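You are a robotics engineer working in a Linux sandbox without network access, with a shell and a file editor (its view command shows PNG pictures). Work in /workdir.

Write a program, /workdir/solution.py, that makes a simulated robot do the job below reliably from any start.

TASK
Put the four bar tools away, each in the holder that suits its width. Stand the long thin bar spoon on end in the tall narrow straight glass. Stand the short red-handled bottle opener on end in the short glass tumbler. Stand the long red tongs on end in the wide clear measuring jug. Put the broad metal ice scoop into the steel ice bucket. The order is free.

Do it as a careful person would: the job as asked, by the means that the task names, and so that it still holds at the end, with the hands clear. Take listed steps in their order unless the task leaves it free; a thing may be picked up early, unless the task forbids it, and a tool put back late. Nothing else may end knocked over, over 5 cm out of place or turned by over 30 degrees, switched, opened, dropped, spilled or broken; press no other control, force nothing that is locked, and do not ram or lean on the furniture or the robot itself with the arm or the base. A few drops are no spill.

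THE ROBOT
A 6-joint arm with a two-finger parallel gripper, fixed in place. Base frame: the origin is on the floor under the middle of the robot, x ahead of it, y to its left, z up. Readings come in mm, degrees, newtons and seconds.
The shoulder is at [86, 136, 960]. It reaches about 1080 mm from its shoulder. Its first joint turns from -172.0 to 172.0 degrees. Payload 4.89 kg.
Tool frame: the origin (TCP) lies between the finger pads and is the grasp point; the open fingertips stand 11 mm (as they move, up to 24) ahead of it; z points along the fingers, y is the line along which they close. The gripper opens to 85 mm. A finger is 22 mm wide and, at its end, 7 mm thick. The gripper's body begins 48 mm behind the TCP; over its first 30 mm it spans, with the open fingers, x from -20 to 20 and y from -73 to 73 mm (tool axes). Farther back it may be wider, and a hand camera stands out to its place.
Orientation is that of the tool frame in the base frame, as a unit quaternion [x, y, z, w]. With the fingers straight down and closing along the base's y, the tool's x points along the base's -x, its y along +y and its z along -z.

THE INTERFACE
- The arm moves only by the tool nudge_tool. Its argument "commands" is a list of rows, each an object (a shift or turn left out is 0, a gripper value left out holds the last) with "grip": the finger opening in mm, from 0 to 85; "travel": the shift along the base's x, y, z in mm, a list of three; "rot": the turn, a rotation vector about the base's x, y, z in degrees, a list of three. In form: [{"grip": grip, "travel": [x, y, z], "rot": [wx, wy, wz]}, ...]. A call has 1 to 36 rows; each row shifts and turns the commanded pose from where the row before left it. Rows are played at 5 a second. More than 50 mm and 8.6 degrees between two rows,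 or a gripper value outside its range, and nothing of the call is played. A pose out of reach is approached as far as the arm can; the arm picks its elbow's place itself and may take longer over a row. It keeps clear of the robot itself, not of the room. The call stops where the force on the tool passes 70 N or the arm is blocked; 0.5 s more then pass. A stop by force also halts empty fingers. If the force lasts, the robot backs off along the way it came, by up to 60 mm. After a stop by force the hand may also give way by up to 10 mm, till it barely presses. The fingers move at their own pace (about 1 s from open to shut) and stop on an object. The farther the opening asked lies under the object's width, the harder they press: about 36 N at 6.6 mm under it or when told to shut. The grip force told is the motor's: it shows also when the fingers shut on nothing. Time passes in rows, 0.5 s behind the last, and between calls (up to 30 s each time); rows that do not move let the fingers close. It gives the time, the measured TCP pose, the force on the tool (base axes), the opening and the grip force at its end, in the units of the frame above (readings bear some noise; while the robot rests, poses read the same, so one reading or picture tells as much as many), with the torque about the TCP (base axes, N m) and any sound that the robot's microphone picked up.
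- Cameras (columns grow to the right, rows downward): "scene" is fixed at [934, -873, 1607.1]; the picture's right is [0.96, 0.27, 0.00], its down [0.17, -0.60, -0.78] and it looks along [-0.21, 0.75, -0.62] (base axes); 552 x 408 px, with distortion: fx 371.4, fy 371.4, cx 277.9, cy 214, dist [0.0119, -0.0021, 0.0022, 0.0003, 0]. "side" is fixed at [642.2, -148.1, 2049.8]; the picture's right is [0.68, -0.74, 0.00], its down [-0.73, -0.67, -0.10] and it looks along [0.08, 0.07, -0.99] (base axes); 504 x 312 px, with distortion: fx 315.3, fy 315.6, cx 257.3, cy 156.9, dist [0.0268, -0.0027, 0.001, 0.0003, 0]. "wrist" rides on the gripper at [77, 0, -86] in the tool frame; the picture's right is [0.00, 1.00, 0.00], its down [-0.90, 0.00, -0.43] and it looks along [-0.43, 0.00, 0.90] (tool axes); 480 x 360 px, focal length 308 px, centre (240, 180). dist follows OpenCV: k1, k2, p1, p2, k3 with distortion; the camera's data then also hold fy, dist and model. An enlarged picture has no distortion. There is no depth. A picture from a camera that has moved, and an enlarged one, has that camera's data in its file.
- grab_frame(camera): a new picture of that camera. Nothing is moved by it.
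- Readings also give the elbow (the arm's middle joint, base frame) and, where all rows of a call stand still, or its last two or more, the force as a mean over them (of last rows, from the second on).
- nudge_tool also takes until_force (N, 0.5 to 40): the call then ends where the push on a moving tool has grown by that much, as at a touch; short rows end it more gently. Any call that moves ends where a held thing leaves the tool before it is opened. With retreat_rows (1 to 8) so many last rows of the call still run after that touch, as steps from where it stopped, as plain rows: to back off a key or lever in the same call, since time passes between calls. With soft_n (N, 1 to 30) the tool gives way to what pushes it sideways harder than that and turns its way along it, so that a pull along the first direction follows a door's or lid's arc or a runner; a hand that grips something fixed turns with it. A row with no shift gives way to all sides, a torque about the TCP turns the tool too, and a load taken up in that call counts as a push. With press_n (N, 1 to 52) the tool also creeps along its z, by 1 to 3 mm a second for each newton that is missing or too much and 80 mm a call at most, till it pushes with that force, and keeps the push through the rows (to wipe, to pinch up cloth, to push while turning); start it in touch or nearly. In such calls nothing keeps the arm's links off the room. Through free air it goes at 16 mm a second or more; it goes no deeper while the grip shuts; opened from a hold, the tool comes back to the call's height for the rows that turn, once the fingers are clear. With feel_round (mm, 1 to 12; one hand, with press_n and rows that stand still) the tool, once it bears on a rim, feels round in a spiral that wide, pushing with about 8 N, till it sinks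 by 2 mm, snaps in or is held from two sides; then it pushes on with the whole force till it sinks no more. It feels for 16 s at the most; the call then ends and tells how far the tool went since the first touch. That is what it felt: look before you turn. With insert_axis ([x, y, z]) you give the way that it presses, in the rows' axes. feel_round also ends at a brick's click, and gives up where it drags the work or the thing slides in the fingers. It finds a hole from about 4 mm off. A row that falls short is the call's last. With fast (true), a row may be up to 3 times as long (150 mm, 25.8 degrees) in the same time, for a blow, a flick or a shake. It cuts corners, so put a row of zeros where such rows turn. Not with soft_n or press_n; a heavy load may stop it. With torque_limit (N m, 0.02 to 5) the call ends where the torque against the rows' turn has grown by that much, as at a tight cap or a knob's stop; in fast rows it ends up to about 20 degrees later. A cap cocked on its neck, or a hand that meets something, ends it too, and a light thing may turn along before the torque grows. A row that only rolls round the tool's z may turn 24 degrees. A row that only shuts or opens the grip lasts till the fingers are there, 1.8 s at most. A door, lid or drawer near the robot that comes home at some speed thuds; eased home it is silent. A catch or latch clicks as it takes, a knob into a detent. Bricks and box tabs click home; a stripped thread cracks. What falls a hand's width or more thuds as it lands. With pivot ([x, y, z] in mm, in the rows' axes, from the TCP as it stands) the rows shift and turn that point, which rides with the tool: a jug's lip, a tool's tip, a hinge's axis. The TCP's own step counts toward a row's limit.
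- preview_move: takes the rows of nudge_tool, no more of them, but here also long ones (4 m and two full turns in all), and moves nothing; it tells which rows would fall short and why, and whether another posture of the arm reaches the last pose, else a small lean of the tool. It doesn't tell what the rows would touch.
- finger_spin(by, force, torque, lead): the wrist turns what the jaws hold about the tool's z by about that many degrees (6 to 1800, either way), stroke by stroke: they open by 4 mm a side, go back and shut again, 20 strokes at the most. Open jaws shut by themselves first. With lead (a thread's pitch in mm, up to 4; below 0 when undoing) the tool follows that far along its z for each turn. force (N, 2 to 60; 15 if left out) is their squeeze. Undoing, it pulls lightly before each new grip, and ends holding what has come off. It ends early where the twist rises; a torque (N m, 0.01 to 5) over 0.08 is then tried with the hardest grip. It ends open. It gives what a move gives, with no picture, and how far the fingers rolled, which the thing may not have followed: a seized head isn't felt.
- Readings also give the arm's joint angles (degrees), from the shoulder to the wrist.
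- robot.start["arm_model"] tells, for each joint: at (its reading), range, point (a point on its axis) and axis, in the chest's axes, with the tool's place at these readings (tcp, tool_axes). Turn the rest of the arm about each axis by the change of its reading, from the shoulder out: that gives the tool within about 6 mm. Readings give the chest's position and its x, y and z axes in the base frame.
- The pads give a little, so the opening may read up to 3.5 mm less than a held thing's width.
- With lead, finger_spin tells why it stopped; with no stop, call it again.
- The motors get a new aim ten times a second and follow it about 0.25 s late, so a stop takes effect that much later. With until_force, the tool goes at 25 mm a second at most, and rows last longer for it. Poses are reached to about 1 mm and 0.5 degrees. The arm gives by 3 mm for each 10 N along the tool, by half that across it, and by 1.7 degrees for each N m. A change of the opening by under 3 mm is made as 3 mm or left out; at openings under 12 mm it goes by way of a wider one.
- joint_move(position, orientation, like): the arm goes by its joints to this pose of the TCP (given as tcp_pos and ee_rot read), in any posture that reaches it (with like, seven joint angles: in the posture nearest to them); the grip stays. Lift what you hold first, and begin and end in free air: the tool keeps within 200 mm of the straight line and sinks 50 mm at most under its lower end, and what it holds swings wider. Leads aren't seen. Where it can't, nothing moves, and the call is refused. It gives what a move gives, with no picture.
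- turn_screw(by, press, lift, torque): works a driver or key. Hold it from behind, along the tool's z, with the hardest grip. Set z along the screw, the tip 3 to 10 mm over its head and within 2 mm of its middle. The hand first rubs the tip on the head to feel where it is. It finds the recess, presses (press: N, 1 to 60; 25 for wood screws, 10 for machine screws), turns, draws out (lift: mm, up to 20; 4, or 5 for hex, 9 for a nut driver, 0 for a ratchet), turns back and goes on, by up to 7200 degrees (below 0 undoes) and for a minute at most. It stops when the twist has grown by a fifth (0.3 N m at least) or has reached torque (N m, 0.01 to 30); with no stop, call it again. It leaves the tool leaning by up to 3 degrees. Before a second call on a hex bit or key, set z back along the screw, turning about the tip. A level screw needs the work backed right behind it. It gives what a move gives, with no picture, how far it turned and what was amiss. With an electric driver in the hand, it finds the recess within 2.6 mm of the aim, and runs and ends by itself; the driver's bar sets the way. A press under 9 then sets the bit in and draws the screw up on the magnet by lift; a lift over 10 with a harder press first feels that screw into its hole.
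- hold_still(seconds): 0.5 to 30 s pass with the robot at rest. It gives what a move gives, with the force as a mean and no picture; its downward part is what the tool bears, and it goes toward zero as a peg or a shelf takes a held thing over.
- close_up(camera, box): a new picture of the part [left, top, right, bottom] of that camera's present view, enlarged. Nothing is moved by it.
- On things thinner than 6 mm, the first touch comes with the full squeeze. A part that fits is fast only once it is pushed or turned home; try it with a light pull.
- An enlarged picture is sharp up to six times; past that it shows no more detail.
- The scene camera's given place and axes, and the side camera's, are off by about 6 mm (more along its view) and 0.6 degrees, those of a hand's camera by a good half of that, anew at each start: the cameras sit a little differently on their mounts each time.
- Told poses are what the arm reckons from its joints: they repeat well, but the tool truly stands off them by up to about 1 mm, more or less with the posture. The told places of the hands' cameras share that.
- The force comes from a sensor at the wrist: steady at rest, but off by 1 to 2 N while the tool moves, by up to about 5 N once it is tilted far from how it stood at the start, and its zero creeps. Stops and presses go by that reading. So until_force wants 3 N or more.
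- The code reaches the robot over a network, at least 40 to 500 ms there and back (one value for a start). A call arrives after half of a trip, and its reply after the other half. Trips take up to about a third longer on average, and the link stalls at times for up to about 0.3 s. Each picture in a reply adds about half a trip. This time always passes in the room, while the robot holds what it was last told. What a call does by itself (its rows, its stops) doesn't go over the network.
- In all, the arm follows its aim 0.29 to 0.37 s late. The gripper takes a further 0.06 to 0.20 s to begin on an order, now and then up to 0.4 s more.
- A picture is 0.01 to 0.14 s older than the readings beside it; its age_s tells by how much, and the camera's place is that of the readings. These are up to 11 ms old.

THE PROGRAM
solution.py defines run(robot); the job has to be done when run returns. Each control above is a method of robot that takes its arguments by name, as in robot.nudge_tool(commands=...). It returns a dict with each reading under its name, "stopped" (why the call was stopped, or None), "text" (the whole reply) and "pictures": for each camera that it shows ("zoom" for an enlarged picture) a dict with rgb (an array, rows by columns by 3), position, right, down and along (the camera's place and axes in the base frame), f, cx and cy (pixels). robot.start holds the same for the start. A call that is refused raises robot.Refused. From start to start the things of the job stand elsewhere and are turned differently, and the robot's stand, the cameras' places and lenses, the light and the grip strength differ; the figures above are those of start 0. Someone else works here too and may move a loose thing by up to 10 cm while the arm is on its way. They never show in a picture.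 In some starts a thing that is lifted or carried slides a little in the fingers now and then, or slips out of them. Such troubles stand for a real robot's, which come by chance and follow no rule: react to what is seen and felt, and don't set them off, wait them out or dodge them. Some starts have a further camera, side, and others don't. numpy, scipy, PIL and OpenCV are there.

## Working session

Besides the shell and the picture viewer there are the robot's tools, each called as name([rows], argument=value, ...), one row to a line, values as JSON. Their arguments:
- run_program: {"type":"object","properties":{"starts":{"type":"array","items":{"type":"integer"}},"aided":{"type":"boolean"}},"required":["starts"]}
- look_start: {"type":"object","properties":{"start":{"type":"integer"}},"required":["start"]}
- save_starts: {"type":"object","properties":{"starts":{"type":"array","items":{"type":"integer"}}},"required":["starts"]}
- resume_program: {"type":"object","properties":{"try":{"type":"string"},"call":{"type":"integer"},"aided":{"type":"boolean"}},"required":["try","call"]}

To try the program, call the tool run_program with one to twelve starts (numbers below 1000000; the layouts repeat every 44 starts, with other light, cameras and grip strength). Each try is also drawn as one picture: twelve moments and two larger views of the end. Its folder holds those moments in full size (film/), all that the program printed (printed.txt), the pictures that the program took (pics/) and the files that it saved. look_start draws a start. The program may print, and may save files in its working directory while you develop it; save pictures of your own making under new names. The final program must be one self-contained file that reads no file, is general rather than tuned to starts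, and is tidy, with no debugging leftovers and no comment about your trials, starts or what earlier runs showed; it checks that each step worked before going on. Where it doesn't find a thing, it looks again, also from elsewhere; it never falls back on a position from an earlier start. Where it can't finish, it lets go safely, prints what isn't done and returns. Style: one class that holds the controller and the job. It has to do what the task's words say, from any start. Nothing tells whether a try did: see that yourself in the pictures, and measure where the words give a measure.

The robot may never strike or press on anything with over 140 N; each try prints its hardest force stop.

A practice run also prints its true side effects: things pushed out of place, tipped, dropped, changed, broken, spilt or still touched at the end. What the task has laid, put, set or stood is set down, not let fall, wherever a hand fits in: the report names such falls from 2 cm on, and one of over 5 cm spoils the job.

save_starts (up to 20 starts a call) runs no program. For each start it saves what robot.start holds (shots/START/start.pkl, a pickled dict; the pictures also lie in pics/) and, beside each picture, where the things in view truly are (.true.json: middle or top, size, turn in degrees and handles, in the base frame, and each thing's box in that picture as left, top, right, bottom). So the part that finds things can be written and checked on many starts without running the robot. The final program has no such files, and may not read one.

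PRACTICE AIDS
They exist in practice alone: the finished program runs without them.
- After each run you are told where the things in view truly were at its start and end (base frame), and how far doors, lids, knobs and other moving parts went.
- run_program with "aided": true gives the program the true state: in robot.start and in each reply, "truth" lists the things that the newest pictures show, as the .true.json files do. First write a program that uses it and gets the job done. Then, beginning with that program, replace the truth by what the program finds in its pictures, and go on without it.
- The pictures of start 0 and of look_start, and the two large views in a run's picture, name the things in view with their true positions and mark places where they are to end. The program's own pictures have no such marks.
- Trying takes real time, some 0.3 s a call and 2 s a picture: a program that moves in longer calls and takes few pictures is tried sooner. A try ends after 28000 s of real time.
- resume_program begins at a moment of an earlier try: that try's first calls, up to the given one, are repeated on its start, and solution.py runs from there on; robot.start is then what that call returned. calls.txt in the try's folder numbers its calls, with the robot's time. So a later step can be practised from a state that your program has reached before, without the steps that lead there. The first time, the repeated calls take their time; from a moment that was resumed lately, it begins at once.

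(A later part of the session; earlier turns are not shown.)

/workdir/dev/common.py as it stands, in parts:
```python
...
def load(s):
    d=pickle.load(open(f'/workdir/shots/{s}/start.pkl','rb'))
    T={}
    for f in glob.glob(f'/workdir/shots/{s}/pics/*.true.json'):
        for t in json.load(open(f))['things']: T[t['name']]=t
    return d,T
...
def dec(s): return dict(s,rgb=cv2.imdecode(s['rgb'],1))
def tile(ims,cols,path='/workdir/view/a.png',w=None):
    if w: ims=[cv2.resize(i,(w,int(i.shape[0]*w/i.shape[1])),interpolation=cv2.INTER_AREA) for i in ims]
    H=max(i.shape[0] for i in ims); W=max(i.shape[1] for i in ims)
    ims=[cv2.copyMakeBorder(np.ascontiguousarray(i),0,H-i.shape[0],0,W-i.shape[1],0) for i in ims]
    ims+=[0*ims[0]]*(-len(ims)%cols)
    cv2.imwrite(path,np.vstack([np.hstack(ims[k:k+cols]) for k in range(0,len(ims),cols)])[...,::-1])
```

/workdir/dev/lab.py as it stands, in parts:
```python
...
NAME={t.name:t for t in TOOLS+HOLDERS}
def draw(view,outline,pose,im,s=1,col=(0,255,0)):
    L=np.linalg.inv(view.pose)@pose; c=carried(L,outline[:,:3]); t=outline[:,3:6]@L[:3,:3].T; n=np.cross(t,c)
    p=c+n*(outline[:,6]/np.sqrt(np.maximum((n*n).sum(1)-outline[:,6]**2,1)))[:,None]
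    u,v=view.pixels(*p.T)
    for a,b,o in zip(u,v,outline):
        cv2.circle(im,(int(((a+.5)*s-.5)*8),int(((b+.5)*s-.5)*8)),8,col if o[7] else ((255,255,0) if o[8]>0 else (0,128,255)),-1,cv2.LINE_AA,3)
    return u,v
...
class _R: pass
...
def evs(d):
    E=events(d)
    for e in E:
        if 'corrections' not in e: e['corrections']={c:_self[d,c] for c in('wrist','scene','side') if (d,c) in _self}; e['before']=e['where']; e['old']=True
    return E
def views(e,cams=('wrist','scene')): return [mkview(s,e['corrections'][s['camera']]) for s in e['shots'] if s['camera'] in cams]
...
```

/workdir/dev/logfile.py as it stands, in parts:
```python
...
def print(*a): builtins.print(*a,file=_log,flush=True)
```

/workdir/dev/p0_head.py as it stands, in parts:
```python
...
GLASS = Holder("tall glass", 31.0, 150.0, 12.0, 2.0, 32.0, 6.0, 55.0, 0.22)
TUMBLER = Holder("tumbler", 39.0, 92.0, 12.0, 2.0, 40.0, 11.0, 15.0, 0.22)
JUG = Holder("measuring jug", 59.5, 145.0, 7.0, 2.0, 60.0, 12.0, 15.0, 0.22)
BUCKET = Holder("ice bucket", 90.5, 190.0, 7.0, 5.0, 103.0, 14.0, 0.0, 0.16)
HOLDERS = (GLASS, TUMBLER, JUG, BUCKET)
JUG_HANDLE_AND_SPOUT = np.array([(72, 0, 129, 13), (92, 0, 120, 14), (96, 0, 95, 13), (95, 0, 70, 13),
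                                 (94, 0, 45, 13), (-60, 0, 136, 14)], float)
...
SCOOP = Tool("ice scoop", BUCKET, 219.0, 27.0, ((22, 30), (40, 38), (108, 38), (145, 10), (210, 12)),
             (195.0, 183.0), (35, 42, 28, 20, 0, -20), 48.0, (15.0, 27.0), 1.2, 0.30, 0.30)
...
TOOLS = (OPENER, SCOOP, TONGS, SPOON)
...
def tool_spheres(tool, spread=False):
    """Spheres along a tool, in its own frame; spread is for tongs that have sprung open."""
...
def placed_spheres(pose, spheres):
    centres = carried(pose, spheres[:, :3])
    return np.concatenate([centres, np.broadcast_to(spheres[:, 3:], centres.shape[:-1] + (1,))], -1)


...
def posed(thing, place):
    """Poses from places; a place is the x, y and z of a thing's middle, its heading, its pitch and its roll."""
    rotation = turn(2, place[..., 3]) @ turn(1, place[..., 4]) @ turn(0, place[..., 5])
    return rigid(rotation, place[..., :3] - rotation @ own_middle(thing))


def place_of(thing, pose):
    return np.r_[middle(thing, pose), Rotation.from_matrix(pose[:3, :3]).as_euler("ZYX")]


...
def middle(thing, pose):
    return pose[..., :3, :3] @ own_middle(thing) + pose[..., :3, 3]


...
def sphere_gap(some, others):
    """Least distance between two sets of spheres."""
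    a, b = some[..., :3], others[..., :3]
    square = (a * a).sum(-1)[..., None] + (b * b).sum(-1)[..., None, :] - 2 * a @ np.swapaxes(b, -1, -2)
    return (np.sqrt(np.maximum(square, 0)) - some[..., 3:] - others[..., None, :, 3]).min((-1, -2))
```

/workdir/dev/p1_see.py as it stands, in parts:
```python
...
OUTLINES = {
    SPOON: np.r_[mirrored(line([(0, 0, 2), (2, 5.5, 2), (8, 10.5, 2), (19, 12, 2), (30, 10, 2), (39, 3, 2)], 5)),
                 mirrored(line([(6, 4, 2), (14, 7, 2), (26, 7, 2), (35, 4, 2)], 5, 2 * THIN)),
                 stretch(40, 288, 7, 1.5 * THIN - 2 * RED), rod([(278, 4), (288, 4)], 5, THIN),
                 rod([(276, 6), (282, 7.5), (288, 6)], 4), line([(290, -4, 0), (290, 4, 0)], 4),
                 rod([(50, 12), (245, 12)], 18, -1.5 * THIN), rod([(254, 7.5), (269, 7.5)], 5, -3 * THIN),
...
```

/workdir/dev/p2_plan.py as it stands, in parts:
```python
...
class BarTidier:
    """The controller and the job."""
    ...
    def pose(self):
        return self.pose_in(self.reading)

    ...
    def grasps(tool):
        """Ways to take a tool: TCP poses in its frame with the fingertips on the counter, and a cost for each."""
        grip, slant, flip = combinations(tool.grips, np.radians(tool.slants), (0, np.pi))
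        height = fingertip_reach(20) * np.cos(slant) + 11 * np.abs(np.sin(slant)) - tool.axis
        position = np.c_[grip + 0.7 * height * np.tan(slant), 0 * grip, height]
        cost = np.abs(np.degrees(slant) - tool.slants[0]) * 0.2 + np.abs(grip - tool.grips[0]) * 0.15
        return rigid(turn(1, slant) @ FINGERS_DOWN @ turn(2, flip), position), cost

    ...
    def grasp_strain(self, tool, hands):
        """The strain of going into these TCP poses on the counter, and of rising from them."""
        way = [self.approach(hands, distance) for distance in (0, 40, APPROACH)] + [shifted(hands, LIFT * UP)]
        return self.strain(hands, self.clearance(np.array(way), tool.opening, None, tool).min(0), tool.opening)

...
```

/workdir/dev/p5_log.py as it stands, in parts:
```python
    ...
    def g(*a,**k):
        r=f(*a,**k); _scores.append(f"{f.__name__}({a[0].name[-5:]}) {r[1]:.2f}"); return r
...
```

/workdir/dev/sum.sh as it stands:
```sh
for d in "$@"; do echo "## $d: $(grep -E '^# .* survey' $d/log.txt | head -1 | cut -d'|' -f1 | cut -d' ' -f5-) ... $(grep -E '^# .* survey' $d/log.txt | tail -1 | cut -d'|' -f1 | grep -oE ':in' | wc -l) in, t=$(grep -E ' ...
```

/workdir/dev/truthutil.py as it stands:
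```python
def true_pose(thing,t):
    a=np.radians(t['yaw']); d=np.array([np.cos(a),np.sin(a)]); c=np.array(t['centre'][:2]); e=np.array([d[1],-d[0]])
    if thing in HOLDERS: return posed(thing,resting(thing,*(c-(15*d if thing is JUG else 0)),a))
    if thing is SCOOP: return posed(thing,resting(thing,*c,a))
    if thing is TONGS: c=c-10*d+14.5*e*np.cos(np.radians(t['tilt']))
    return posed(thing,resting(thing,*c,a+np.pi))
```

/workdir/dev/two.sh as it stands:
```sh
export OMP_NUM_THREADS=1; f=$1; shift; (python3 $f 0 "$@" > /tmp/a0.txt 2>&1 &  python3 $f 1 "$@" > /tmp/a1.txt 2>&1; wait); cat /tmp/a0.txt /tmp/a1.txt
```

run_program(starts=[22,23,24,26,27,28,29,30], aided=true)

```text
start 22: the program ran to its end; ended at 334 s after 148 calls; force stops 0; side effects: none; picture: runs/014_start22/film.png
truly, at the start (base frame, mm): bar spoon middle [506.0, -402.0, 853.0], turned -147.0 degrees; tall glass middle [897.0, -399.0, 925.0], turned -12.0 degrees; bottle opener middle [509.0, -191.0, 862.0], turned -174.0 degrees; tumbler middle [710.0, -136.0, 896.0], turned 60.0 degrees; tongs middle [618.0, 68.0, 865.0], turned 42.0 degrees; measuring jug middle [902.0, -103.0, 922.0], turned -100.0 degrees; ice scoop middle [469.0, 401.0, 871.0], turned 65.0 degrees; ice bucket middle [709.0, 312.0, 945.0], turned -12.0 degrees
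truly, at the end (base frame, mm): bar spoon middle [871.0, -400.0, 1000.0], turned 0.0 degrees; tall glass middle [897.0, -399.0, 925.0], turned -12.0 degrees; bottle opener middle [717.0, -141.0, 923.0], turned 136.0 degrees; tumbler middle [710.0, -136.0, 896.0], turned 60.0 degrees; tongs middle [867.0, -105.0, 986.0], turned 2.0 degrees; measuring jug middle [902.0, -103.0, 922.0], turned -100.0 degrees; ice scoop middle [730.0, 284.0, 951.0], turned -59.0 degrees; ice bucket middle [709.0, 311.0, 945.0], turned -12.0 degrees; ice bucket handle middle [695.0, 249.0, 1017.0], turned to 93.0 degrees (shut 93.0, open -93.0); gantry gin push bar middle [1123.0, 340.0, 1019.0], slid to -0.0 (shut 0.0, open 12.0)
truly, parts that move: ice bucket handle turns from 93 (shut) to -93 (open) degrees: 93 at the start, 93 to 93 on the way, 93 at the end; gantry gin push bar slides from 0 (shut) to 12 (open) mm: -0 at the start, -0 to -0 on the way, -0 at the end; gantry whisky push bar slides from 0 (shut) to 12 (open) mm: -0 at the start, -0 to -0 on the way, -0 at the end; sugar syrup pump slides from 0 (shut) to 18 (open) mm: -0 at the start, -0 to -0 on the way, -0 at the end; gantry curacao push bar slides from 0 (shut) to 12 (open) mm: -0 at the start, -0 to -0 on the way, -0 at the end; lime cordial pump slides from 0 (shut) to 18 (open) mm: -0 at the start, -0 to -0 on the way, -0 at the end; bar power switch turns from 0 (shut) to 90 (open) degrees: 90 at the start, 90 to 90 on the way, 90 at the end

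start 23: the program ran to its end; ended at 769 s after 362 calls; force stops 0; side effects: none; picture: runs/014_start23/film.png
truly, at the start (base frame, mm): bar spoon middle [755.0, -185.0, 854.0], turned 90.0 degrees; tall glass middle [914.0, -368.0, 925.0], turned 15.0 degrees; bottle opener middle [614.0, -140.0, 862.0], turned -22.0 degrees; tumbler middle [665.0, -252.0, 896.0], turned 19.0 degrees; tongs middle [507.0, 64.0, 865.0], turned -140.0 degrees; measuring jug middle [934.0, 126.0, 922.0], turned 36.0 degrees; ice scoop middle [497.0, 311.0, 871.0], turned 120.0 degrees; ice bucket middle [811.0, 404.0, 945.0], turned 83.0 degrees
truly, at the end (base frame, mm): bar spoon middle [888.0, -367.0, 1000.0], turned -5.0 degrees; tall glass middle [914.0, -368.0, 925.0], turned 15.0 degrees; bottle opener middle [671.0, -258.0, 923.0], turned 129.0 degrees; tumbler middle [665.0, -252.0, 896.0], turned 19.0 degrees; tongs middle [882.0, 111.0, 986.0], turned -7.0 degrees; measuring jug middle [934.0, 127.0, 922.0], turned 36.0 degrees; ice scoop middle [801.0, 401.0, 934.0], turned 158.0 degrees; ice bucket middle [810.0, 404.0, 945.0], turned 83.0 degrees; ice bucket handle middle [874.0, 395.0, 1017.0], turned to 93.0 degrees (shut 93.0, open -93.0); gantry gin push bar middle [1123.0, 340.0, 1019.0], slid to -0.0 (shut 0.0, open 12.0); gantry whisky push bar middle [1123.0, 185.0, 1019.0], slid to -0.0 (shut 0.0, open 12.0)
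truly, parts that move: ice bucket handle turns from 93 (shut) to -93 (open) degrees: 93 at the start, 93 to 93 on the way, 93 at the end; bar power switch turns from 0 (shut) to 90 (open) degrees: 90 at the start, 90 to 90 on the way, 90 at the end; gantry gin push bar slides from 0 (shut) to 12 (open) mm: -0 at the start, -0 to -0 on the way, -0 at the end; gantry whisky push bar slides from 0 (shut) to 12 (open) mm: -0 at the start, -0 to -0 on the way, -0 at the end; gantry curacao push bar slides from 0 (shut) to 12 (open) mm: -0 at the start, -0 to -0 on the way, -0 at the end; sugar syrup pump slides from 0 (shut) to 18 (open) mm: -0 at the start, -0 to -0 on the way, -0 at the end; lime cordial pump slides from 0 (shut) to 18 (open) mm: -0 at the start, -0 to -0 on the way, -0 at the end

start 24: the program ran to its end; ended at 988 s after 522 calls; force stops 0; side effects: none; picture: runs/014_start24/film.png
truly, at the start (base frame, mm): bar spoon middle [636.0, -414.0, 854.0], turned 57.0 degrees; tall glass middle [909.0, -347.0, 925.0], turned 171.0 degrees; bottle opener middle [598.0, -167.0, 862.0], turned 121.0 degrees; tumbler middle [812.0, -187.0, 896.0], turned -161.0 degrees; tongs middle [615.0, 78.0, 865.0], turned 76.0 degrees; measuring jug middle [1047.0, 32.0, 922.0], turned -177.0 degrees; ice scoop middle [629.0, 446.0, 871.0], turned -90.0 degrees; ice bucket middle [817.0, 272.0, 945.0], turned 77.0 degrees
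truly, at the end (base frame, mm): bar spoon middle [935.0, -349.0, 1000.0], turned -178.0 degrees; tall glass middle [909.0, -347.0, 925.0], turned 171.0 degrees; bottle opener middle [817.0, -194.0, 923.0], turned 121.0 degrees; tumbler middle [812.0, -187.0, 896.0], turned -161.0 degrees; tongs middle [1022.0, 16.0, 988.0], turned -7.0 degrees; measuring jug middle [1047.0, 32.0, 922.0], turned -177.0 degrees; ice scoop middle [708.0, 404.0, 871.0], turned -82.0 degrees; ice bucket middle [817.0, 272.0, 945.0], turned 77.0 degrees
truly, parts that move: ice bucket handle turns from 93 (shut) to -93 (open) degrees: 93 at the start, 93 to 93 on the way, 93 at the end; sugar syrup pump slides from 0 (shut) to 18 (open) mm: -0 at the start, -0 to -0 on the way, -0 at the end; lime cordial pump slides from 0 (shut) to 18 (open) mm: -0 at the start, -0 to -0 on the way, -0 at the end; gantry curacao push bar slides from 0 (shut) to 12 (open) mm: -0 at the start, -0 to -0 on the way, -0 at the end; gantry whisky push bar slides from 0 (shut) to 12 (open) mm: -0 at the start, -0 to -0 on the way, -0 at the end; gantry gin push bar slides from 0 (shut) to 12 (open) mm: -0 at the start, -0 to -0 on the way, -0 at the end

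start 26: the program ran to its end; ended at 378 s after 192 calls; force stops 0; side effects: none; picture: runs/014_start26/film.png
truly, at the start (base frame, mm): bar spoon middle [517.0, -91.0, 854.0], turned 148.0 degrees; tall glass middle [681.0, -345.0, 925.0], turned -62.0 degrees; bottle opener middle [767.0, 7.0, 862.0], turned 112.0 degrees; tumbler middle [897.0, -32.0, 896.0], turned -64.0 degrees; tongs middle [627.0, 205.0, 865.0], turned -138.0 degrees; measuring jug middle [969.0, 228.0, 922.0], turned -135.0 degrees; ice scoop middle [522.0, 440.0, 871.0], turned -110.0 degrees; ice bucket middle [889.0, 469.0, 945.0], turned 82.0 degrees
truly, at the end (base frame, mm): bar spoon middle [693.0, -368.0, 999.0], turned 123.0 degrees; tall glass middle [681.0, -345.0, 925.0], turned -62.0 degrees; bottle opener middle [903.0, -38.0, 923.0], turned 131.0 degrees; tumbler middle [897.0, -32.0, 896.0], turned -64.0 degrees; tongs middle [940.0, 230.0, 986.0], turned -3.0 degrees; measuring jug middle [969.0, 229.0, 922.0], turned -135.0 degrees; ice scoop middle [861.0, 448.0, 951.0], turned -150.0 degrees; ice bucket middle [889.0, 469.0, 945.0], turned 82.0 degrees; ice bucket handle middle [952.0, 458.0, 1017.0], turned to 93.0 degrees (shut 93.0, open -93.0); gantry gin push bar middle [1123.0, 390.0, 1019.0], slid to -0.0 (shut 0.0, open 12.0); gantry whisky push bar middle [1123.0, 235.0, 1019.0], slid to -0.0 (shut 0.0, open 12.0)
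truly, parts that move: sugar syrup pump slides from 0 (shut) to 18 (open) mm: -0 at the start, -0 to -0 on the way, -0 at the end; gantry curacao push bar slides from 0 (shut) to 12 (open) mm: -0 at the start, -0 to -0 on the way, -0 at the end; lime cordial pump slides from 0 (shut) to 18 (open) mm: -0 at the start, -0 to -0 on the way, -0 at the end; gantry whisky push bar slides from 0 (shut) to 12 (open) mm: -0 at the start, -0 to -0 on the way, -0 at the end; ice bucket handle turns from 93 (shut) to -93 (open) degrees: 93 at the start, 93 to 93 on the way, 93 at the end; gantry gin push bar slides from 0 (shut) to 12 (open) mm: -0 at the start, -0 to -0 on the way, -0 at the end; bar power switch turns from 0 (shut) to 90 (open) degrees: 90 at the start, 90 to 90 on the way, 90 at the end

start 27: the program ran to its end; ended at 319 s after 152 calls; force stops 0; side effects: none; picture: runs/014_start27/film.png
truly, at the start (base frame, mm): bar spoon middle [576.0, -421.0, 854.0], turned 133.0 degrees; tall glass middle [788.0, -397.0, 925.0], turned -104.0 degrees; bottle opener middle [656.0, -78.0, 862.0], turned 120.0 degrees; tumbler middle [1013.0, -168.0, 896.0], turned -109.0 degrees; tongs middle [637.0, -222.0, 865.0], turned 179.0 degrees; measuring jug middle [900.0, 154.0, 922.0], turned 70.0 degrees; ice scoop middle [571.0, 250.0, 871.0], turned -103.0 degrees; ice bucket middle [770.0, 385.0, 945.0], turned 177.0 degrees
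truly, at the end (base frame, mm): bar spoon middle [814.0, -397.0, 999.0], turned 178.0 degrees; tall glass middle [788.0, -397.0, 925.0], turned -104.0 degrees; bottle opener middle [1001.0, -170.0, 920.0], turned 15.0 degrees; tumbler middle [1013.0, -168.0, 896.0], turned -109.0 degrees; tongs middle [856.0, 120.0, 988.0], turned 2.0 degrees; measuring jug middle [900.0, 153.0, 922.0], turned 70.0 degrees; ice scoop middle [752.0, 353.0, 951.0], turned -122.0 degrees; ice bucket middle [770.0, 384.0, 945.0], turned 177.0 degrees; ice bucket handle middle [774.0, 448.0, 1017.0], turned to 93.0 degrees (shut 93.0, open -93.0); gantry gin push bar middle [1123.0, 340.0, 1019.0], slid to -0.0 (shut 0.0, open 12.0); gantry whisky push bar middle [1123.0, 185.0, 1019.0], slid to -0.0 (shut 0.0, open 12.0)
truly, parts that move: ice bucket handle turns from 93 (shut) to -93 (open) degrees: 93 at the start, 93 to 93 on the way, 93 at the end; sugar syrup pump slides from 0 (shut) to 18 (open) mm: -0 at the start, -0 to -0 on the way, -0 at the end; lime cordial pump slides from 0 (shut) to 18 (open) mm: -0 at the start, -0 to -0 on the way, -0 at the end; gantry curacao push bar slides from 0 (shut) to 12 (open) mm: -0 at the start, -0 to -0 on the way, -0 at the end; gantry whisky push bar slides from 0 (shut) to 12 (open) mm: -0 at the start, -0 to -0 on the way, -0 at the end; gantry gin push bar slides from 0 (shut) to 12 (open) mm: -0 at the start, -0 to -0 on the way, -0 at the end

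start 28: the program ran to its end; ended at 399 s after 186 calls; force stops 0; side effects: none; picture: runs/014_start28/film.png
truly, at the start (base frame, mm): bar spoon middle [650.0, -543.0, 854.0], turned 0.0 degrees; tall glass middle [973.0, -492.0, 925.0], turned -107.0 degrees; bottle opener middle [550.0, -466.0, 862.0], turned 168.0 degrees; tumbler middle [768.0, -380.0, 896.0], turned 123.0 degrees; tongs middle [602.0, -233.0, 865.0], turned 17.0 degrees; measuring jug middle [928.0, -247.0, 922.0], turned -89.0 degrees; ice scoop middle [573.0, 58.0, 871.0], turned -14.0 degrees; ice bucket middle [1014.0, -5.0, 945.0], turned 26.0 degrees
truly, at the end (base frame, mm): bar spoon middle [948.0, -482.0, 1000.0], turned -22.0 degrees; tall glass middle [973.0, -492.0, 925.0], turned -107.0 degrees; bottle opener middle [767.0, -389.0, 923.0], turned 68.0 degrees; tumbler middle [768.0, -380.0, 896.0], turned 123.0 degrees; tongs middle [885.0, -231.0, 987.0], turned -28.0 degrees; measuring jug middle [928.0, -247.0, 922.0], turned -89.0 degrees; ice scoop middle [978.0, -5.0, 952.0], turned 178.0 degrees; ice bucket middle [1014.0, -5.0, 945.0], turned 26.0 degrees; ice bucket handle middle [1041.0, -63.0, 1017.0], turned to 93.0 degrees (shut 93.0, open -93.0); gantry curacao push bar middle [1174.0, -20.0, 1019.0], slid to -0.0 (shut 0.0, open 12.0); gantry whisky push bar middle [1173.0, 135.0, 1019.0], slid to -0.0 (shut 0.0, open 12.0); sugar syrup pump middle [1169.0, -250.0, 1040.0], slid to -0.0 (shut 0.0, open 18.0); sugar syrup jar middle [1190.0, -250.0, 932.0], turned -90.0 degrees; gantry gin push bar middle [1173.0, 290.0, 1019.0], slid to -0.0 (shut 0.0, open 12.0); lime cordial pump middle [1169.0, -400.0, 1040.0], slid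 to -0.0 (shut 0.0, open 18.0)
truly, parts that move: ice bucket handle turns from 93 (shut) to -93 (open) degrees: 93 at the start, 93 to 93 on the way, 93 at the end; lime cordial pump slides from 0 (shut) to 18 (open) mm: -0 at the start, -0 to -0 on the way, -0 at the end; sugar syrup pump slides from 0 (shut) to 18 (open) mm: -0 at the start, -0 to -0 on the way, -0 at the end; gantry curacao push bar slides from 0 (shut) to 12 (open) mm: -0 at the start, -0 to -0 on the way, -0 at the end; gantry whisky push bar slides from 0 (shut) to 12 (open) mm: -0 at the start, -0 to -0 on the way, -0 at the end; gantry gin push bar slides from 0 (shut) to 12 (open) mm: -0 at the start, -0 to -0 on the way, -0 at the end

start 29: the program ran to its end; ended at 458 s after 191 calls; force stops 0; side effects: none; picture: runs/014_start29/film.png
truly, at the start (base frame, mm): bar spoon middle [711.0, -145.0, 854.0], turned -178.0 degrees; tall glass middle [994.0, -473.0, 925.0], turned -126.0 degrees; bottle opener middle [541.0, -280.0, 862.0], turned -52.0 degrees; tumbler middle [940.0, -279.0, 896.0], turned -141.0 degrees; tongs middle [733.0, -5.0, 865.0], turned 19.0 degrees; measuring jug middle [1027.0, 79.0, 922.0], turned -55.0 degrees; ice scoop middle [585.0, 220.0, 871.0], turned -132.0 degrees; ice bucket middle [825.0, 335.0, 945.0], turned -72.0 degrees
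truly, at the end (base frame, mm): bar spoon middle [970.0, -459.0, 1007.0], turned -34.0 degrees; tall glass middle [994.0, -473.0, 925.0], turned -126.0 degrees; bottle opener middle [945.0, -272.0, 923.0], turned -149.0 degrees; tumbler middle [940.0, -279.0, 896.0], turned -141.0 degrees; tongs middle [980.0, 74.0, 988.0], turned 4.0 degrees; measuring jug middle [1027.0, 79.0, 922.0], turned -55.0 degrees; ice scoop middle [815.0, 383.0, 962.0], turned 106.0 degrees; ice bucket middle [825.0, 335.0, 945.0], turned -72.0 degrees; ice bucket handle middle [764.0, 317.0, 1017.0], turned to 93.0 degrees (shut 93.0, open -93.0); gantry gin push bar middle [1123.0, 290.0, 1019.0], slid to -0.0 (shut 0.0, open 12.0); gantry whisky push bar middle [1123.0, 135.0, 1019.0], slid to -0.0 (shut 0.0, open 12.0)
truly, parts that move: ice bucket handle turns from 93 (shut) to -93 (open) degrees: 93 at the start, 93 to 93 on the way, 93 at the end; bar power switch turns from 0 (shut) to 90 (open) degrees: 90 at the start, 90 to 90 on the way, 90 at the end; sugar syrup pump slides from 0 (shut) to 18 (open) mm: -0 at the start, -0 to -0 on the way, -0 at the end; lime cordial pump slides from 0 (shut) to 18 (open) mm: -0 at the start, -0 to -0 on the way, -0 at the end; gantry curacao push bar slides from 0 (shut) to 12 (open) mm: -0 at the start, -0 to -0 on the way, -0 at the end; gantry whisky push bar slides from 0 (shut) to 12 (open) mm: -0 at the start, -0 to -0 on the way, -0 at the end; gantry gin push bar slides from 0 (shut) to 12 (open) mm: -0 at the start, -0 to -0 on the way, -0 at the end

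start 30: the program ran to its end; ended at 390 s after 197 calls; force stops 0; side effects: none; picture: runs/014_start30/film.png
truly, at the start (base frame, mm): bar spoon middle [371.0, -592.0, 854.0], turned -59.0 degrees; tall glass middle [542.0, -648.0, 925.0], turned -142.0 degrees; bottle opener middle [448.0, -257.0, 862.0], turned 34.0 degrees; tumbler middle [588.0, -240.0, 896.0], turned 29.0 degrees; tongs middle [421.0, -79.0, 865.0], turned -149.0 degrees; measuring jug middle [802.0, -283.0, 922.0], turned 11.0 degrees; ice scoop middle [380.0, 141.0, 871.0], turned -76.0 degrees; ice bucket middle [909.0, 147.0, 945.0], turned 16.0 degrees
truly, at the end (base frame, mm): bar spoon middle [554.0, -671.0, 1000.0], turned 123.0 degrees; tall glass middle [542.0, -648.0, 925.0], turned -142.0 degrees; bottle opener middle [583.0, -247.0, 923.0], turned 50.0 degrees; tumbler middle [588.0, -240.0, 896.0], turned 29.0 degrees; tongs middle [801.0, -246.0, 987.0], turned -123.0 degrees; measuring jug middle [802.0, -283.0, 922.0], turned 11.0 degrees; ice scoop middle [876.0, 146.0, 949.0], turned 175.0 degrees; ice bucket middle [908.0, 147.0, 945.0], turned 16.0 degrees; ice bucket handle middle [924.0, 85.0, 1017.0], turned to 93.0 degrees (shut 93.0, open -93.0); gantry gin push bar middle [1023.0, 140.0, 1019.0], slid to -0.0 (shut 0.0, open 12.0); gantry whisky push bar middle [1023.0, -15.0, 1019.0], slid to -0.0 (shut 0.0, open 12.0); gantry curacao push bar middle [1024.0, -170.0, 1019.0], slid to -0.0 (shut 0.0, open 12.0)
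truly, parts that move: ice bucket handle turns from 93 (shut) to -93 (open) degrees: 93 at the start, 93 to 93 on the way, 93 at the end; gantry gin push bar slides from 0 (shut) to 12 (open) mm: -0 at the start, -0 to -0 on the way, -0 at the end; gantry whisky push bar slides from 0 (shut) to 12 (open) mm: -0 at the start, -0 to -0 on the way, -0 at the end; gantry curacao push bar slides from 0 (shut) to 12 (open) mm: -0 at the start, -0 to -0 on the way, -0 at the end; bar power switch turns from 0 (shut) to 90 (open) degrees: 90 at the start, 90 to 90 on the way, 90 at the end; sugar syrup pump slides from 0 (shut) to 18 (open) mm: -0 at the start, -0 to -0 on the way, -0 at the end; lime cordial pump slides from 0 (shut) to 18 (open) mm: -0 at the start, -0 to -0 on the way, -0 at the end
```

```bash
cd /workdir/runs; sh ../dev/sum.sh 014*; f(){ grep -vE '^  [0-9]|empty' $1/log.txt | cut -c1-150; }; f 014_start24 | grep -iE 'scoop|Setb' | grep -v survey| head -40
```

```text
## 014_start22: glass:1 mbler:1 g jug:1 ucket:1 pener:2 scoop:2 tongs:2 spoon:2 mem305 cpu20  ... 4 in, t=334
## 014_start23: glass:2 mbler:1 g jug:1 ucket:1 pener:2 scoop:4 tongs:4 spoon:2 mem303 cpu21  ... 4 in, t=769
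Setback: the bottle opener is not where it was seen. Setback: the ice scoop slipped out of the fingers. Setback: the ice scoop slipped out of the fingers. Setback: the tongs slipped out of the fingers. Setback: the bar spoon slipped out of the fingers. 
## 014_start24: glass:1 mbler:1 g jug:1 ucket:1 pener:1 scoop:3 tongs:0 spoon:3 mem308 cpu22  ... 3 in, t=988
Setback: the ice scoop is not where it was seen. Setback: there is no room to take the ice scoop. Setback: there is no room to take the ice scoop. Setback: there is no room to take the ice scoop. Setback: there is no room to take the ice scoop. Setback: there is no room to take the ice scoop. Setback: there is no room to take the ice scoop. Setback: there is no room to take the ice scoop. Setback: there is no room to take the ice scoop. Setback: there is no room to take the ice scoop. Setback: there is no room to take the ice scoop. Setback: there is no room to take the ice scoop. Setback: the
## 014_start26: glass:0 mbler:1 g jug:1 ucket:0 pener:2 scoop:8 tongs:2 spoon:1 mem303 cpu25  ... 4 in, t=378
Setback: the bottle opener is not where it was seen. 
## 014_start27: glass:1 mbler:2 g jug:2 ucket:2 pener:2 scoop:2 tongs:4 spoon:2 mem307 cpu21  ... 4 in, t=319
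## 014_start28: glass:1 mbler:1 g jug:1 ucket:3 pener:2 scoop:2 tongs:2 spoon:2 mem310 cpu24  ... 4 in, t=399
Setback: the fingers met something over the ice scoop. 
## 014_start29: glass:1 mbler:0 g jug:0 ucket:1 pener:2 scoop:2 tongs:3 spoon:1 mem306 cpu21  ... 4 in, t=457
Setback: the bar spoon is not where it was seen. 
## 014_start30: glass:1 mbler:2 g jug:1 ucket:1 pener:1 scoop:2 tongs:2 spoon:3 mem313 cpu21  ... 4 in, t=390
Setback: the tongs slipped out of the fingers. 
# 128 pre scoop shift 3 err 4 | find_again(scoop) 0.34
  MOVED ice scoop [ 59. -50.   1.] to [688.0, 396.0, 872.0] yaw -90.0->-78.0 tilt 18
  MOVED ice scoop [-3.  2.  3.] to [685.0, 398.0, 875.0] yaw -78.0->-77.0 tilt 40
  MOVED ice scoop [25.  6. -4.] to [710.0, 404.0, 871.0] yaw -77.0->-82.0 tilt 25
# 139 landed scoop shift 98 err 3 | find_again(scoop) 0.42
Setback: the ice scoop is not where it was seen.
Setback: there is no room to take the ice scoop.
Setback: there is no room to take the ice scoop.
Setback: there is no room to take the ice scoop.
Setback: there is no room to take the ice scoop.
Setback: there is no room to take the ice scoop.
Setback: there is no room to take the ice scoop.
Setback: there is no room to take the ice scoop.
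Setback: there is no room to take the ice scoop.
Setback: there is no room to take the ice scoop.
Setback: there is no room to take the ice scoop.
Setback: there is no room to take the ice scoop.
Setback: there is no room to take the ice scoop.
Setback: there is no room to take the ice scoop.
Not done: the ice scoop is not seen in the ice bucket.
```

```bash
cd /workdir/dev; grep -A12 '^# 128 pre' ../runs/014_start24/log.txt | cut -c1-140; grep -B6 -A6 'met some' ../runs/014_start28/log.txt | cut -c1-140; cat > t.py <<'EOF'
from lab import *
E=evs('014_start24'); k=[i for i,e in enumerate(E) if e['tag']=='landed' and e['tool']=='ice scoop'][0]
ims=[dec(s)['rgb'] for s in E[k-1]['shots']+E[k]['shots']]
e=E[k+1]; P=e['where']['ice scoop']; print(place_of(SCOOP,P).round(2),e['where']['ice bucket'][:2,3])
V=sorted(views(e,('wrist',)),key=lambda v:np.linalg.norm((v.pose[:3,3]-middle(SCOOP,P))[:2]))
for v in V[:2]:
    im=v.rgb.copy(); draw(v,OUTLINES[SCOOP],P,im); ims.append(im)
tile(ims,3,w=400)
EOF
python3 t.py
```

```text
# 128 pre scoop shift 3 err 4 | find_again(scoop) 0.34
  MOVED ice scoop [ 59. -50.   1.] to [688.0, 396.0, 872.0] yaw -90.0->-78.0 tilt 18
  133.9 19r 5.0 p[632. 356. 885.] F[0.3, -1.1, 0.6] g47.5 
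  MOVED ice scoop [-3.  2.  3.] to [685.0, 398.0, 875.0] yaw -78.0->-77.0 tilt 40
  137.6 20r 4.0 p[632. 356. 874.] F[0.8, -0.1, 1.0] g47.5 stopped in row 15: the force on the tool
  MOVED ice scoop [25.  6. -4.] to [710.0, 404.0, 871.0] yaw -77.0->-82.0 tilt 25
  138.7 1r  p[631. 357. 879.] F[0.5, -0.3, 0.0] g47.5 
# 139 landed scoop shift 98 err 3 | find_again(scoop) 0.42
Setback: the ice scoop is not where it was seen.
  142.5 8r  p[631. 344. 949.] F[0.4, 0.1, -0.7] g47.5 
  144.6 3r  p[631. 344. 949.] F[0.4, 0.2, -0.8] g85.1 
  148.6 14r  p[ 415.  307. 1340.] F[0.4, -0.9, -0.4] g85.1 
  152.2 9r  p[ 522.   87. 1340.] F[0.2, -0.9, -0.5] g85.1 
# 118 after pener True | find_leaning(pener) 0.56
  122.7 3r  p[ 804. -317. 1072.] F[0.3, -3.0, 0.8] g48.0 
  127.0 16r  p[673.  33. 973.] F[0.1, -1.5, 0.7] g48.0 
# 127 pre scoop shift 5 err 5 | find_again(scoop) 0.36
  MOVED ice scoop [ 35. -51.   0.] to [608.0, 7.0, 871.0] yaw -14.0->-18.0 tilt 25
  132.8 19r 5.0 p[658.  35. 893.] F[0.7, -1.1, 1.6] g48.0 stopped in row 19: the force on the tool
Setback: the fingers met something over the ice scoop.
  134.8 6r  p[669.  32. 949.] F[0.6, -1.0, 0.3] g48.0 
  136.7 3r  p[669.  32. 949.] F[0.4, -0.7, 0.1] g84.8 
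  140.8 15r  p[ 454.  257. 1340.] F[0.6, -0.9, 0.0] g84.8 
  144.5 9r  p[ 530.   25. 1341.] F[-0.2, -0.3, 0.2] g84.8 
  147.7 9r  p[ 479. -212. 1339.] F[0.3, -0.3, 0.0] g84.8 
  151.0 9r  p[ 316. -394. 1340.] F[0.7, -0.3, 0.0] g84.8 
[ 7.1021e+02  4.0329e+02  8.7700e+02 -1.4500e+00  0.0000e+00 -1.2000e-01] [817.52473984 271.40903846]
```

View /workdir/view/a.png

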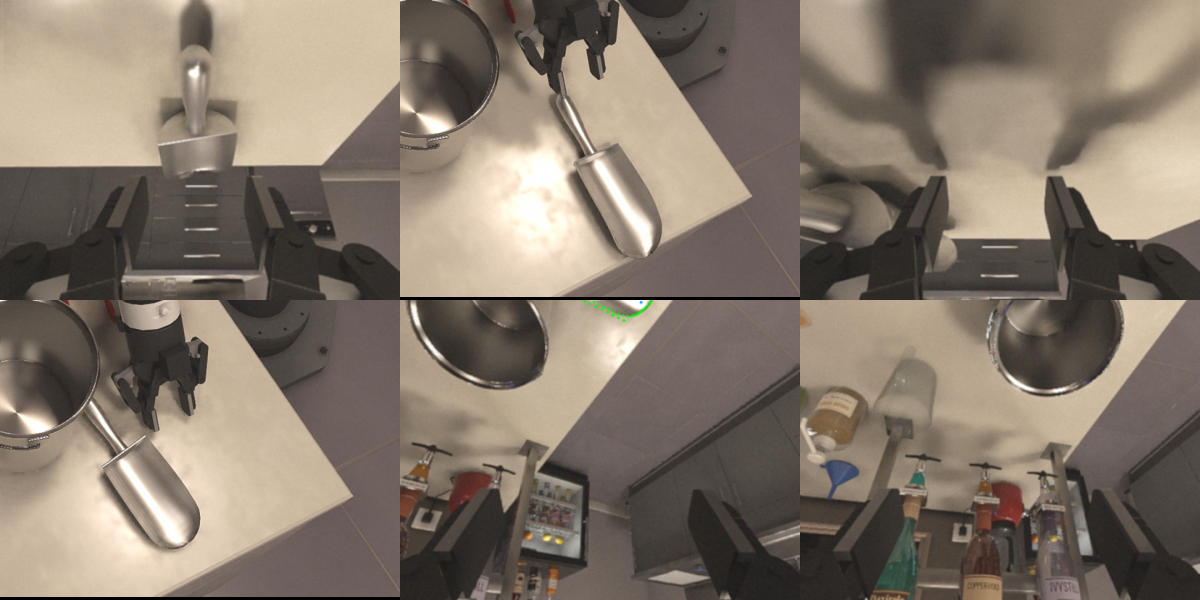

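```bash
cd /workdir/dev; cat > t_room.py <<'EOF'
from lab import *
import collections
rng=np.random.default_rng(int(sys.argv[1])); N=collections.Counter(); B=collections.Counter(); bad=[]
def bodygap(b,t,P):
    sp=placed_spheres(P,tool_spheres(t,True)); g=[]
    for th,W in b.where.items():
        if th is t: continue
        if th in HOLDERS:
            base={GLASS:31,TUMBLER:37,JUG:53,BUCKET:82}[th]; g.append((np.linalg.norm(sp[:,:2]-W[:2,3],axis=1)-sp[:,3]).min()-base)
        else: g.append(sphere_gap(sp,placed_spheres(W,tool_spheres(th,True))))
    return min(g)
for s in range(int(sys.argv[1]),44,2):
    d,T=load(s); r=_R(); r.start=d; b=BarTidier(r)
    b.where={t:true_pose(t,T[t.name]) for t in TOOLS+HOLDERS}
    for t in TOOLS:
        P0=b.where[t]
        for k in range(60):
            a=rng.uniform(0,7); p=place_of(t,P0); p[:2]+=rng.uniform(55,100)*np.array([np.cos(a),np.sin(a)]); p[3]+=rng.uniform(-.25,.25); P=posed(t,p)
            if bodygap(b,t,P)<5: continue
            keep=dict(b.where); b.where[t]=P; N[t.name]+=1
            def ok(): return np.isfinite(b.grasp_strain(t,P@b.grasps(t)[0])).any()
            if not ok():
                for o in TOOLS:
                    if o is not t: b.where.pop(o)
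                if not ok(): B[t.name]+=1; bad.append((s,t.name,P))
            b.where=keep
        b.where.pop(t)
print({k:f'{B[k]}/{N[k]}' for k in N}); pickle.dump(bad,open(f'/tmp/bad{sys.argv[1]}.pkl','wb'))
EOF
time sh two.sh t_room.py
```

```text
Traceback (most recent call last):
  File "/workdir/dev/t_room.py", line 13, in <module>
    d,T=load(s); r=_R(); r.start=d; b=BarTidier(r)
                   ^^
NameError: name '_R' is not defined
Traceback (most recent call last):
  File "/workdir/dev/t_room.py", line 13, in <module>
    d,T=load(s); r=_R(); r.start=d; b=BarTidier(r)
                   ^^
NameError: name '_R' is not defined
real	0m0.501s
user	0m0.698s
sys	0m0.110s
```

```bash
cd /workdir/dev; sed -i 's/^import collections/import collections\nclass _R: pass/' t_room.py; time sh two.sh t_room.py
```

```text
Traceback (most recent call last):
  File "/workdir/dev/t_room.py", line 25, in <module>
    if o is not t: b.where.pop(o)
                   ~~~~~~~~~~~^^^
KeyError: Tool(name='bottle opener', holder=Holder(name='tumbler', radius=39.0, height=92.0, floor=12.0, wall=2.0, girth=40.0, lean=11.0, overhang=15.0, sure=0.22), length=140.0, axis=11.0, body=((14, 19), (30, 19), (50, 9), (110, 12), (132, 10)), grips=(114.0, 90.0), slants=(30, 20, 40, 10, 0, -20), opening=44.0, held=(15.0, 27.0), rise=0.9, sure=0.4, sure_stood=0.33)
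Traceback (most recent call last):
  File "/workdir/dev/t_room.py", line 25, in <module>
    if o is not t: b.where.pop(o)
                   ~~~~~~~~~~~^^^
KeyError: Tool(name='bottle opener', holder=Holder(name='tumbler', radius=39.0, height=92.0, floor=12.0, wall=2.0, girth=40.0, lean=11.0, overhang=15.0, sure=0.22), length=140.0, axis=11.0, body=((14, 19), (30, 19), (50, 9), (110, 12), (132, 10)), grips=(114.0, 90.0), slants=(30, 20, 40, 10, 0, -20), opening=44.0, held=(15.0, 27.0), rise=0.9, sure=0.4, sure_stood=0.33)
real	0m1.463s
user	0m1.912s
sys	0m0.203s
```

```bash
cd /workdir/dev; sed -i 's/b.where.pop(o)/b.where.pop(o,0)/' t_room.py; time sh two.sh t_room.py
```

```text
{'bottle opener': '19/1115', 'ice scoop': '42/1239', 'tongs': '0/1255', 'bar spoon': '54/1287'}
{'bottle opener': '10/1044', 'ice scoop': '1/1222', 'tongs': '1/1209', 'bar spoon': '8/1262'}
real	0m16.085s
user	0m30.370s
sys	0m0.349s
```

```bash
cd /workdir/dev; cat > t.py <<'EOF'
from lab import *
import collections
class _R: pass
bad=pickle.load(open('/tmp/bad0.pkl','rb'))+pickle.load(open('/tmp/bad1.pkl','rb'))
print(collections.Counter((s,n[-5:]) for s,n,P in bad))
ims=[]; seen=set()
for s,n,P in bad:
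    if (s,n) in seen: continue
    seen.add((s,n)); d,T=load(s); im=np.full((240,240,3),255,np.uint8); t=NAME[n]; c=middle(t,P)
    f=lambda p:(int(120-(p[1]-c[1])/2),int(120-(p[0]-c[0])/2))
    for h in HOLDERS:
        W=true_pose(h,T[h.name]); cv2.circle(im,f(W[:3,3]),int(h.girth/2),(0,0,0),1)
        if h is JUG:
            for q in placed_spheres(W,JUG_HANDLE_AND_SPOUT): cv2.circle(im,f(q),int(q[3]/2),(0,0,0),1)
    for q in placed_spheres(P,tool_spheres(t,True)): cv2.circle(im,f(q),max(int(q[3]/2),1),(255,0,0),1)
    cv2.putText(im,f'{s} {n[-5:]} {c[0]:.0f},{c[1]:.0f}',(2,12),0,.45,(0,0,255),1); cv2.rectangle(im,(0,0),(239,239),(128,128,128)); ims.append(im)
tile(ims[:30],6,w=200)
EOF
python3 t.py
```

```text
Counter({(14, 'spoon'): 27, (6, 'spoon'): 25, (16, 'scoop'): 21, (24, 'scoop'): 10, (14, 'pener'): 9, (34, 'scoop'): 7, (41, 'pener'): 6, (6, 'pener'): 5, (23, 'spoon'): 4, (26, 'pener'): 3, (11, 'pener'): 3, (35, 'spoon'): 3, (6, 'scoop'): 2, (20, 'spoon'): 2, (2, 'scoop'): 1, (4, 'pener'): 1, (18, 'pener'): 1, (22, 'scoop'): 1, (5, 'tongs'): 1, (19, 'pener'): 1, (19, 'spoon'): 1, (33, 'scoop'): 1})
```

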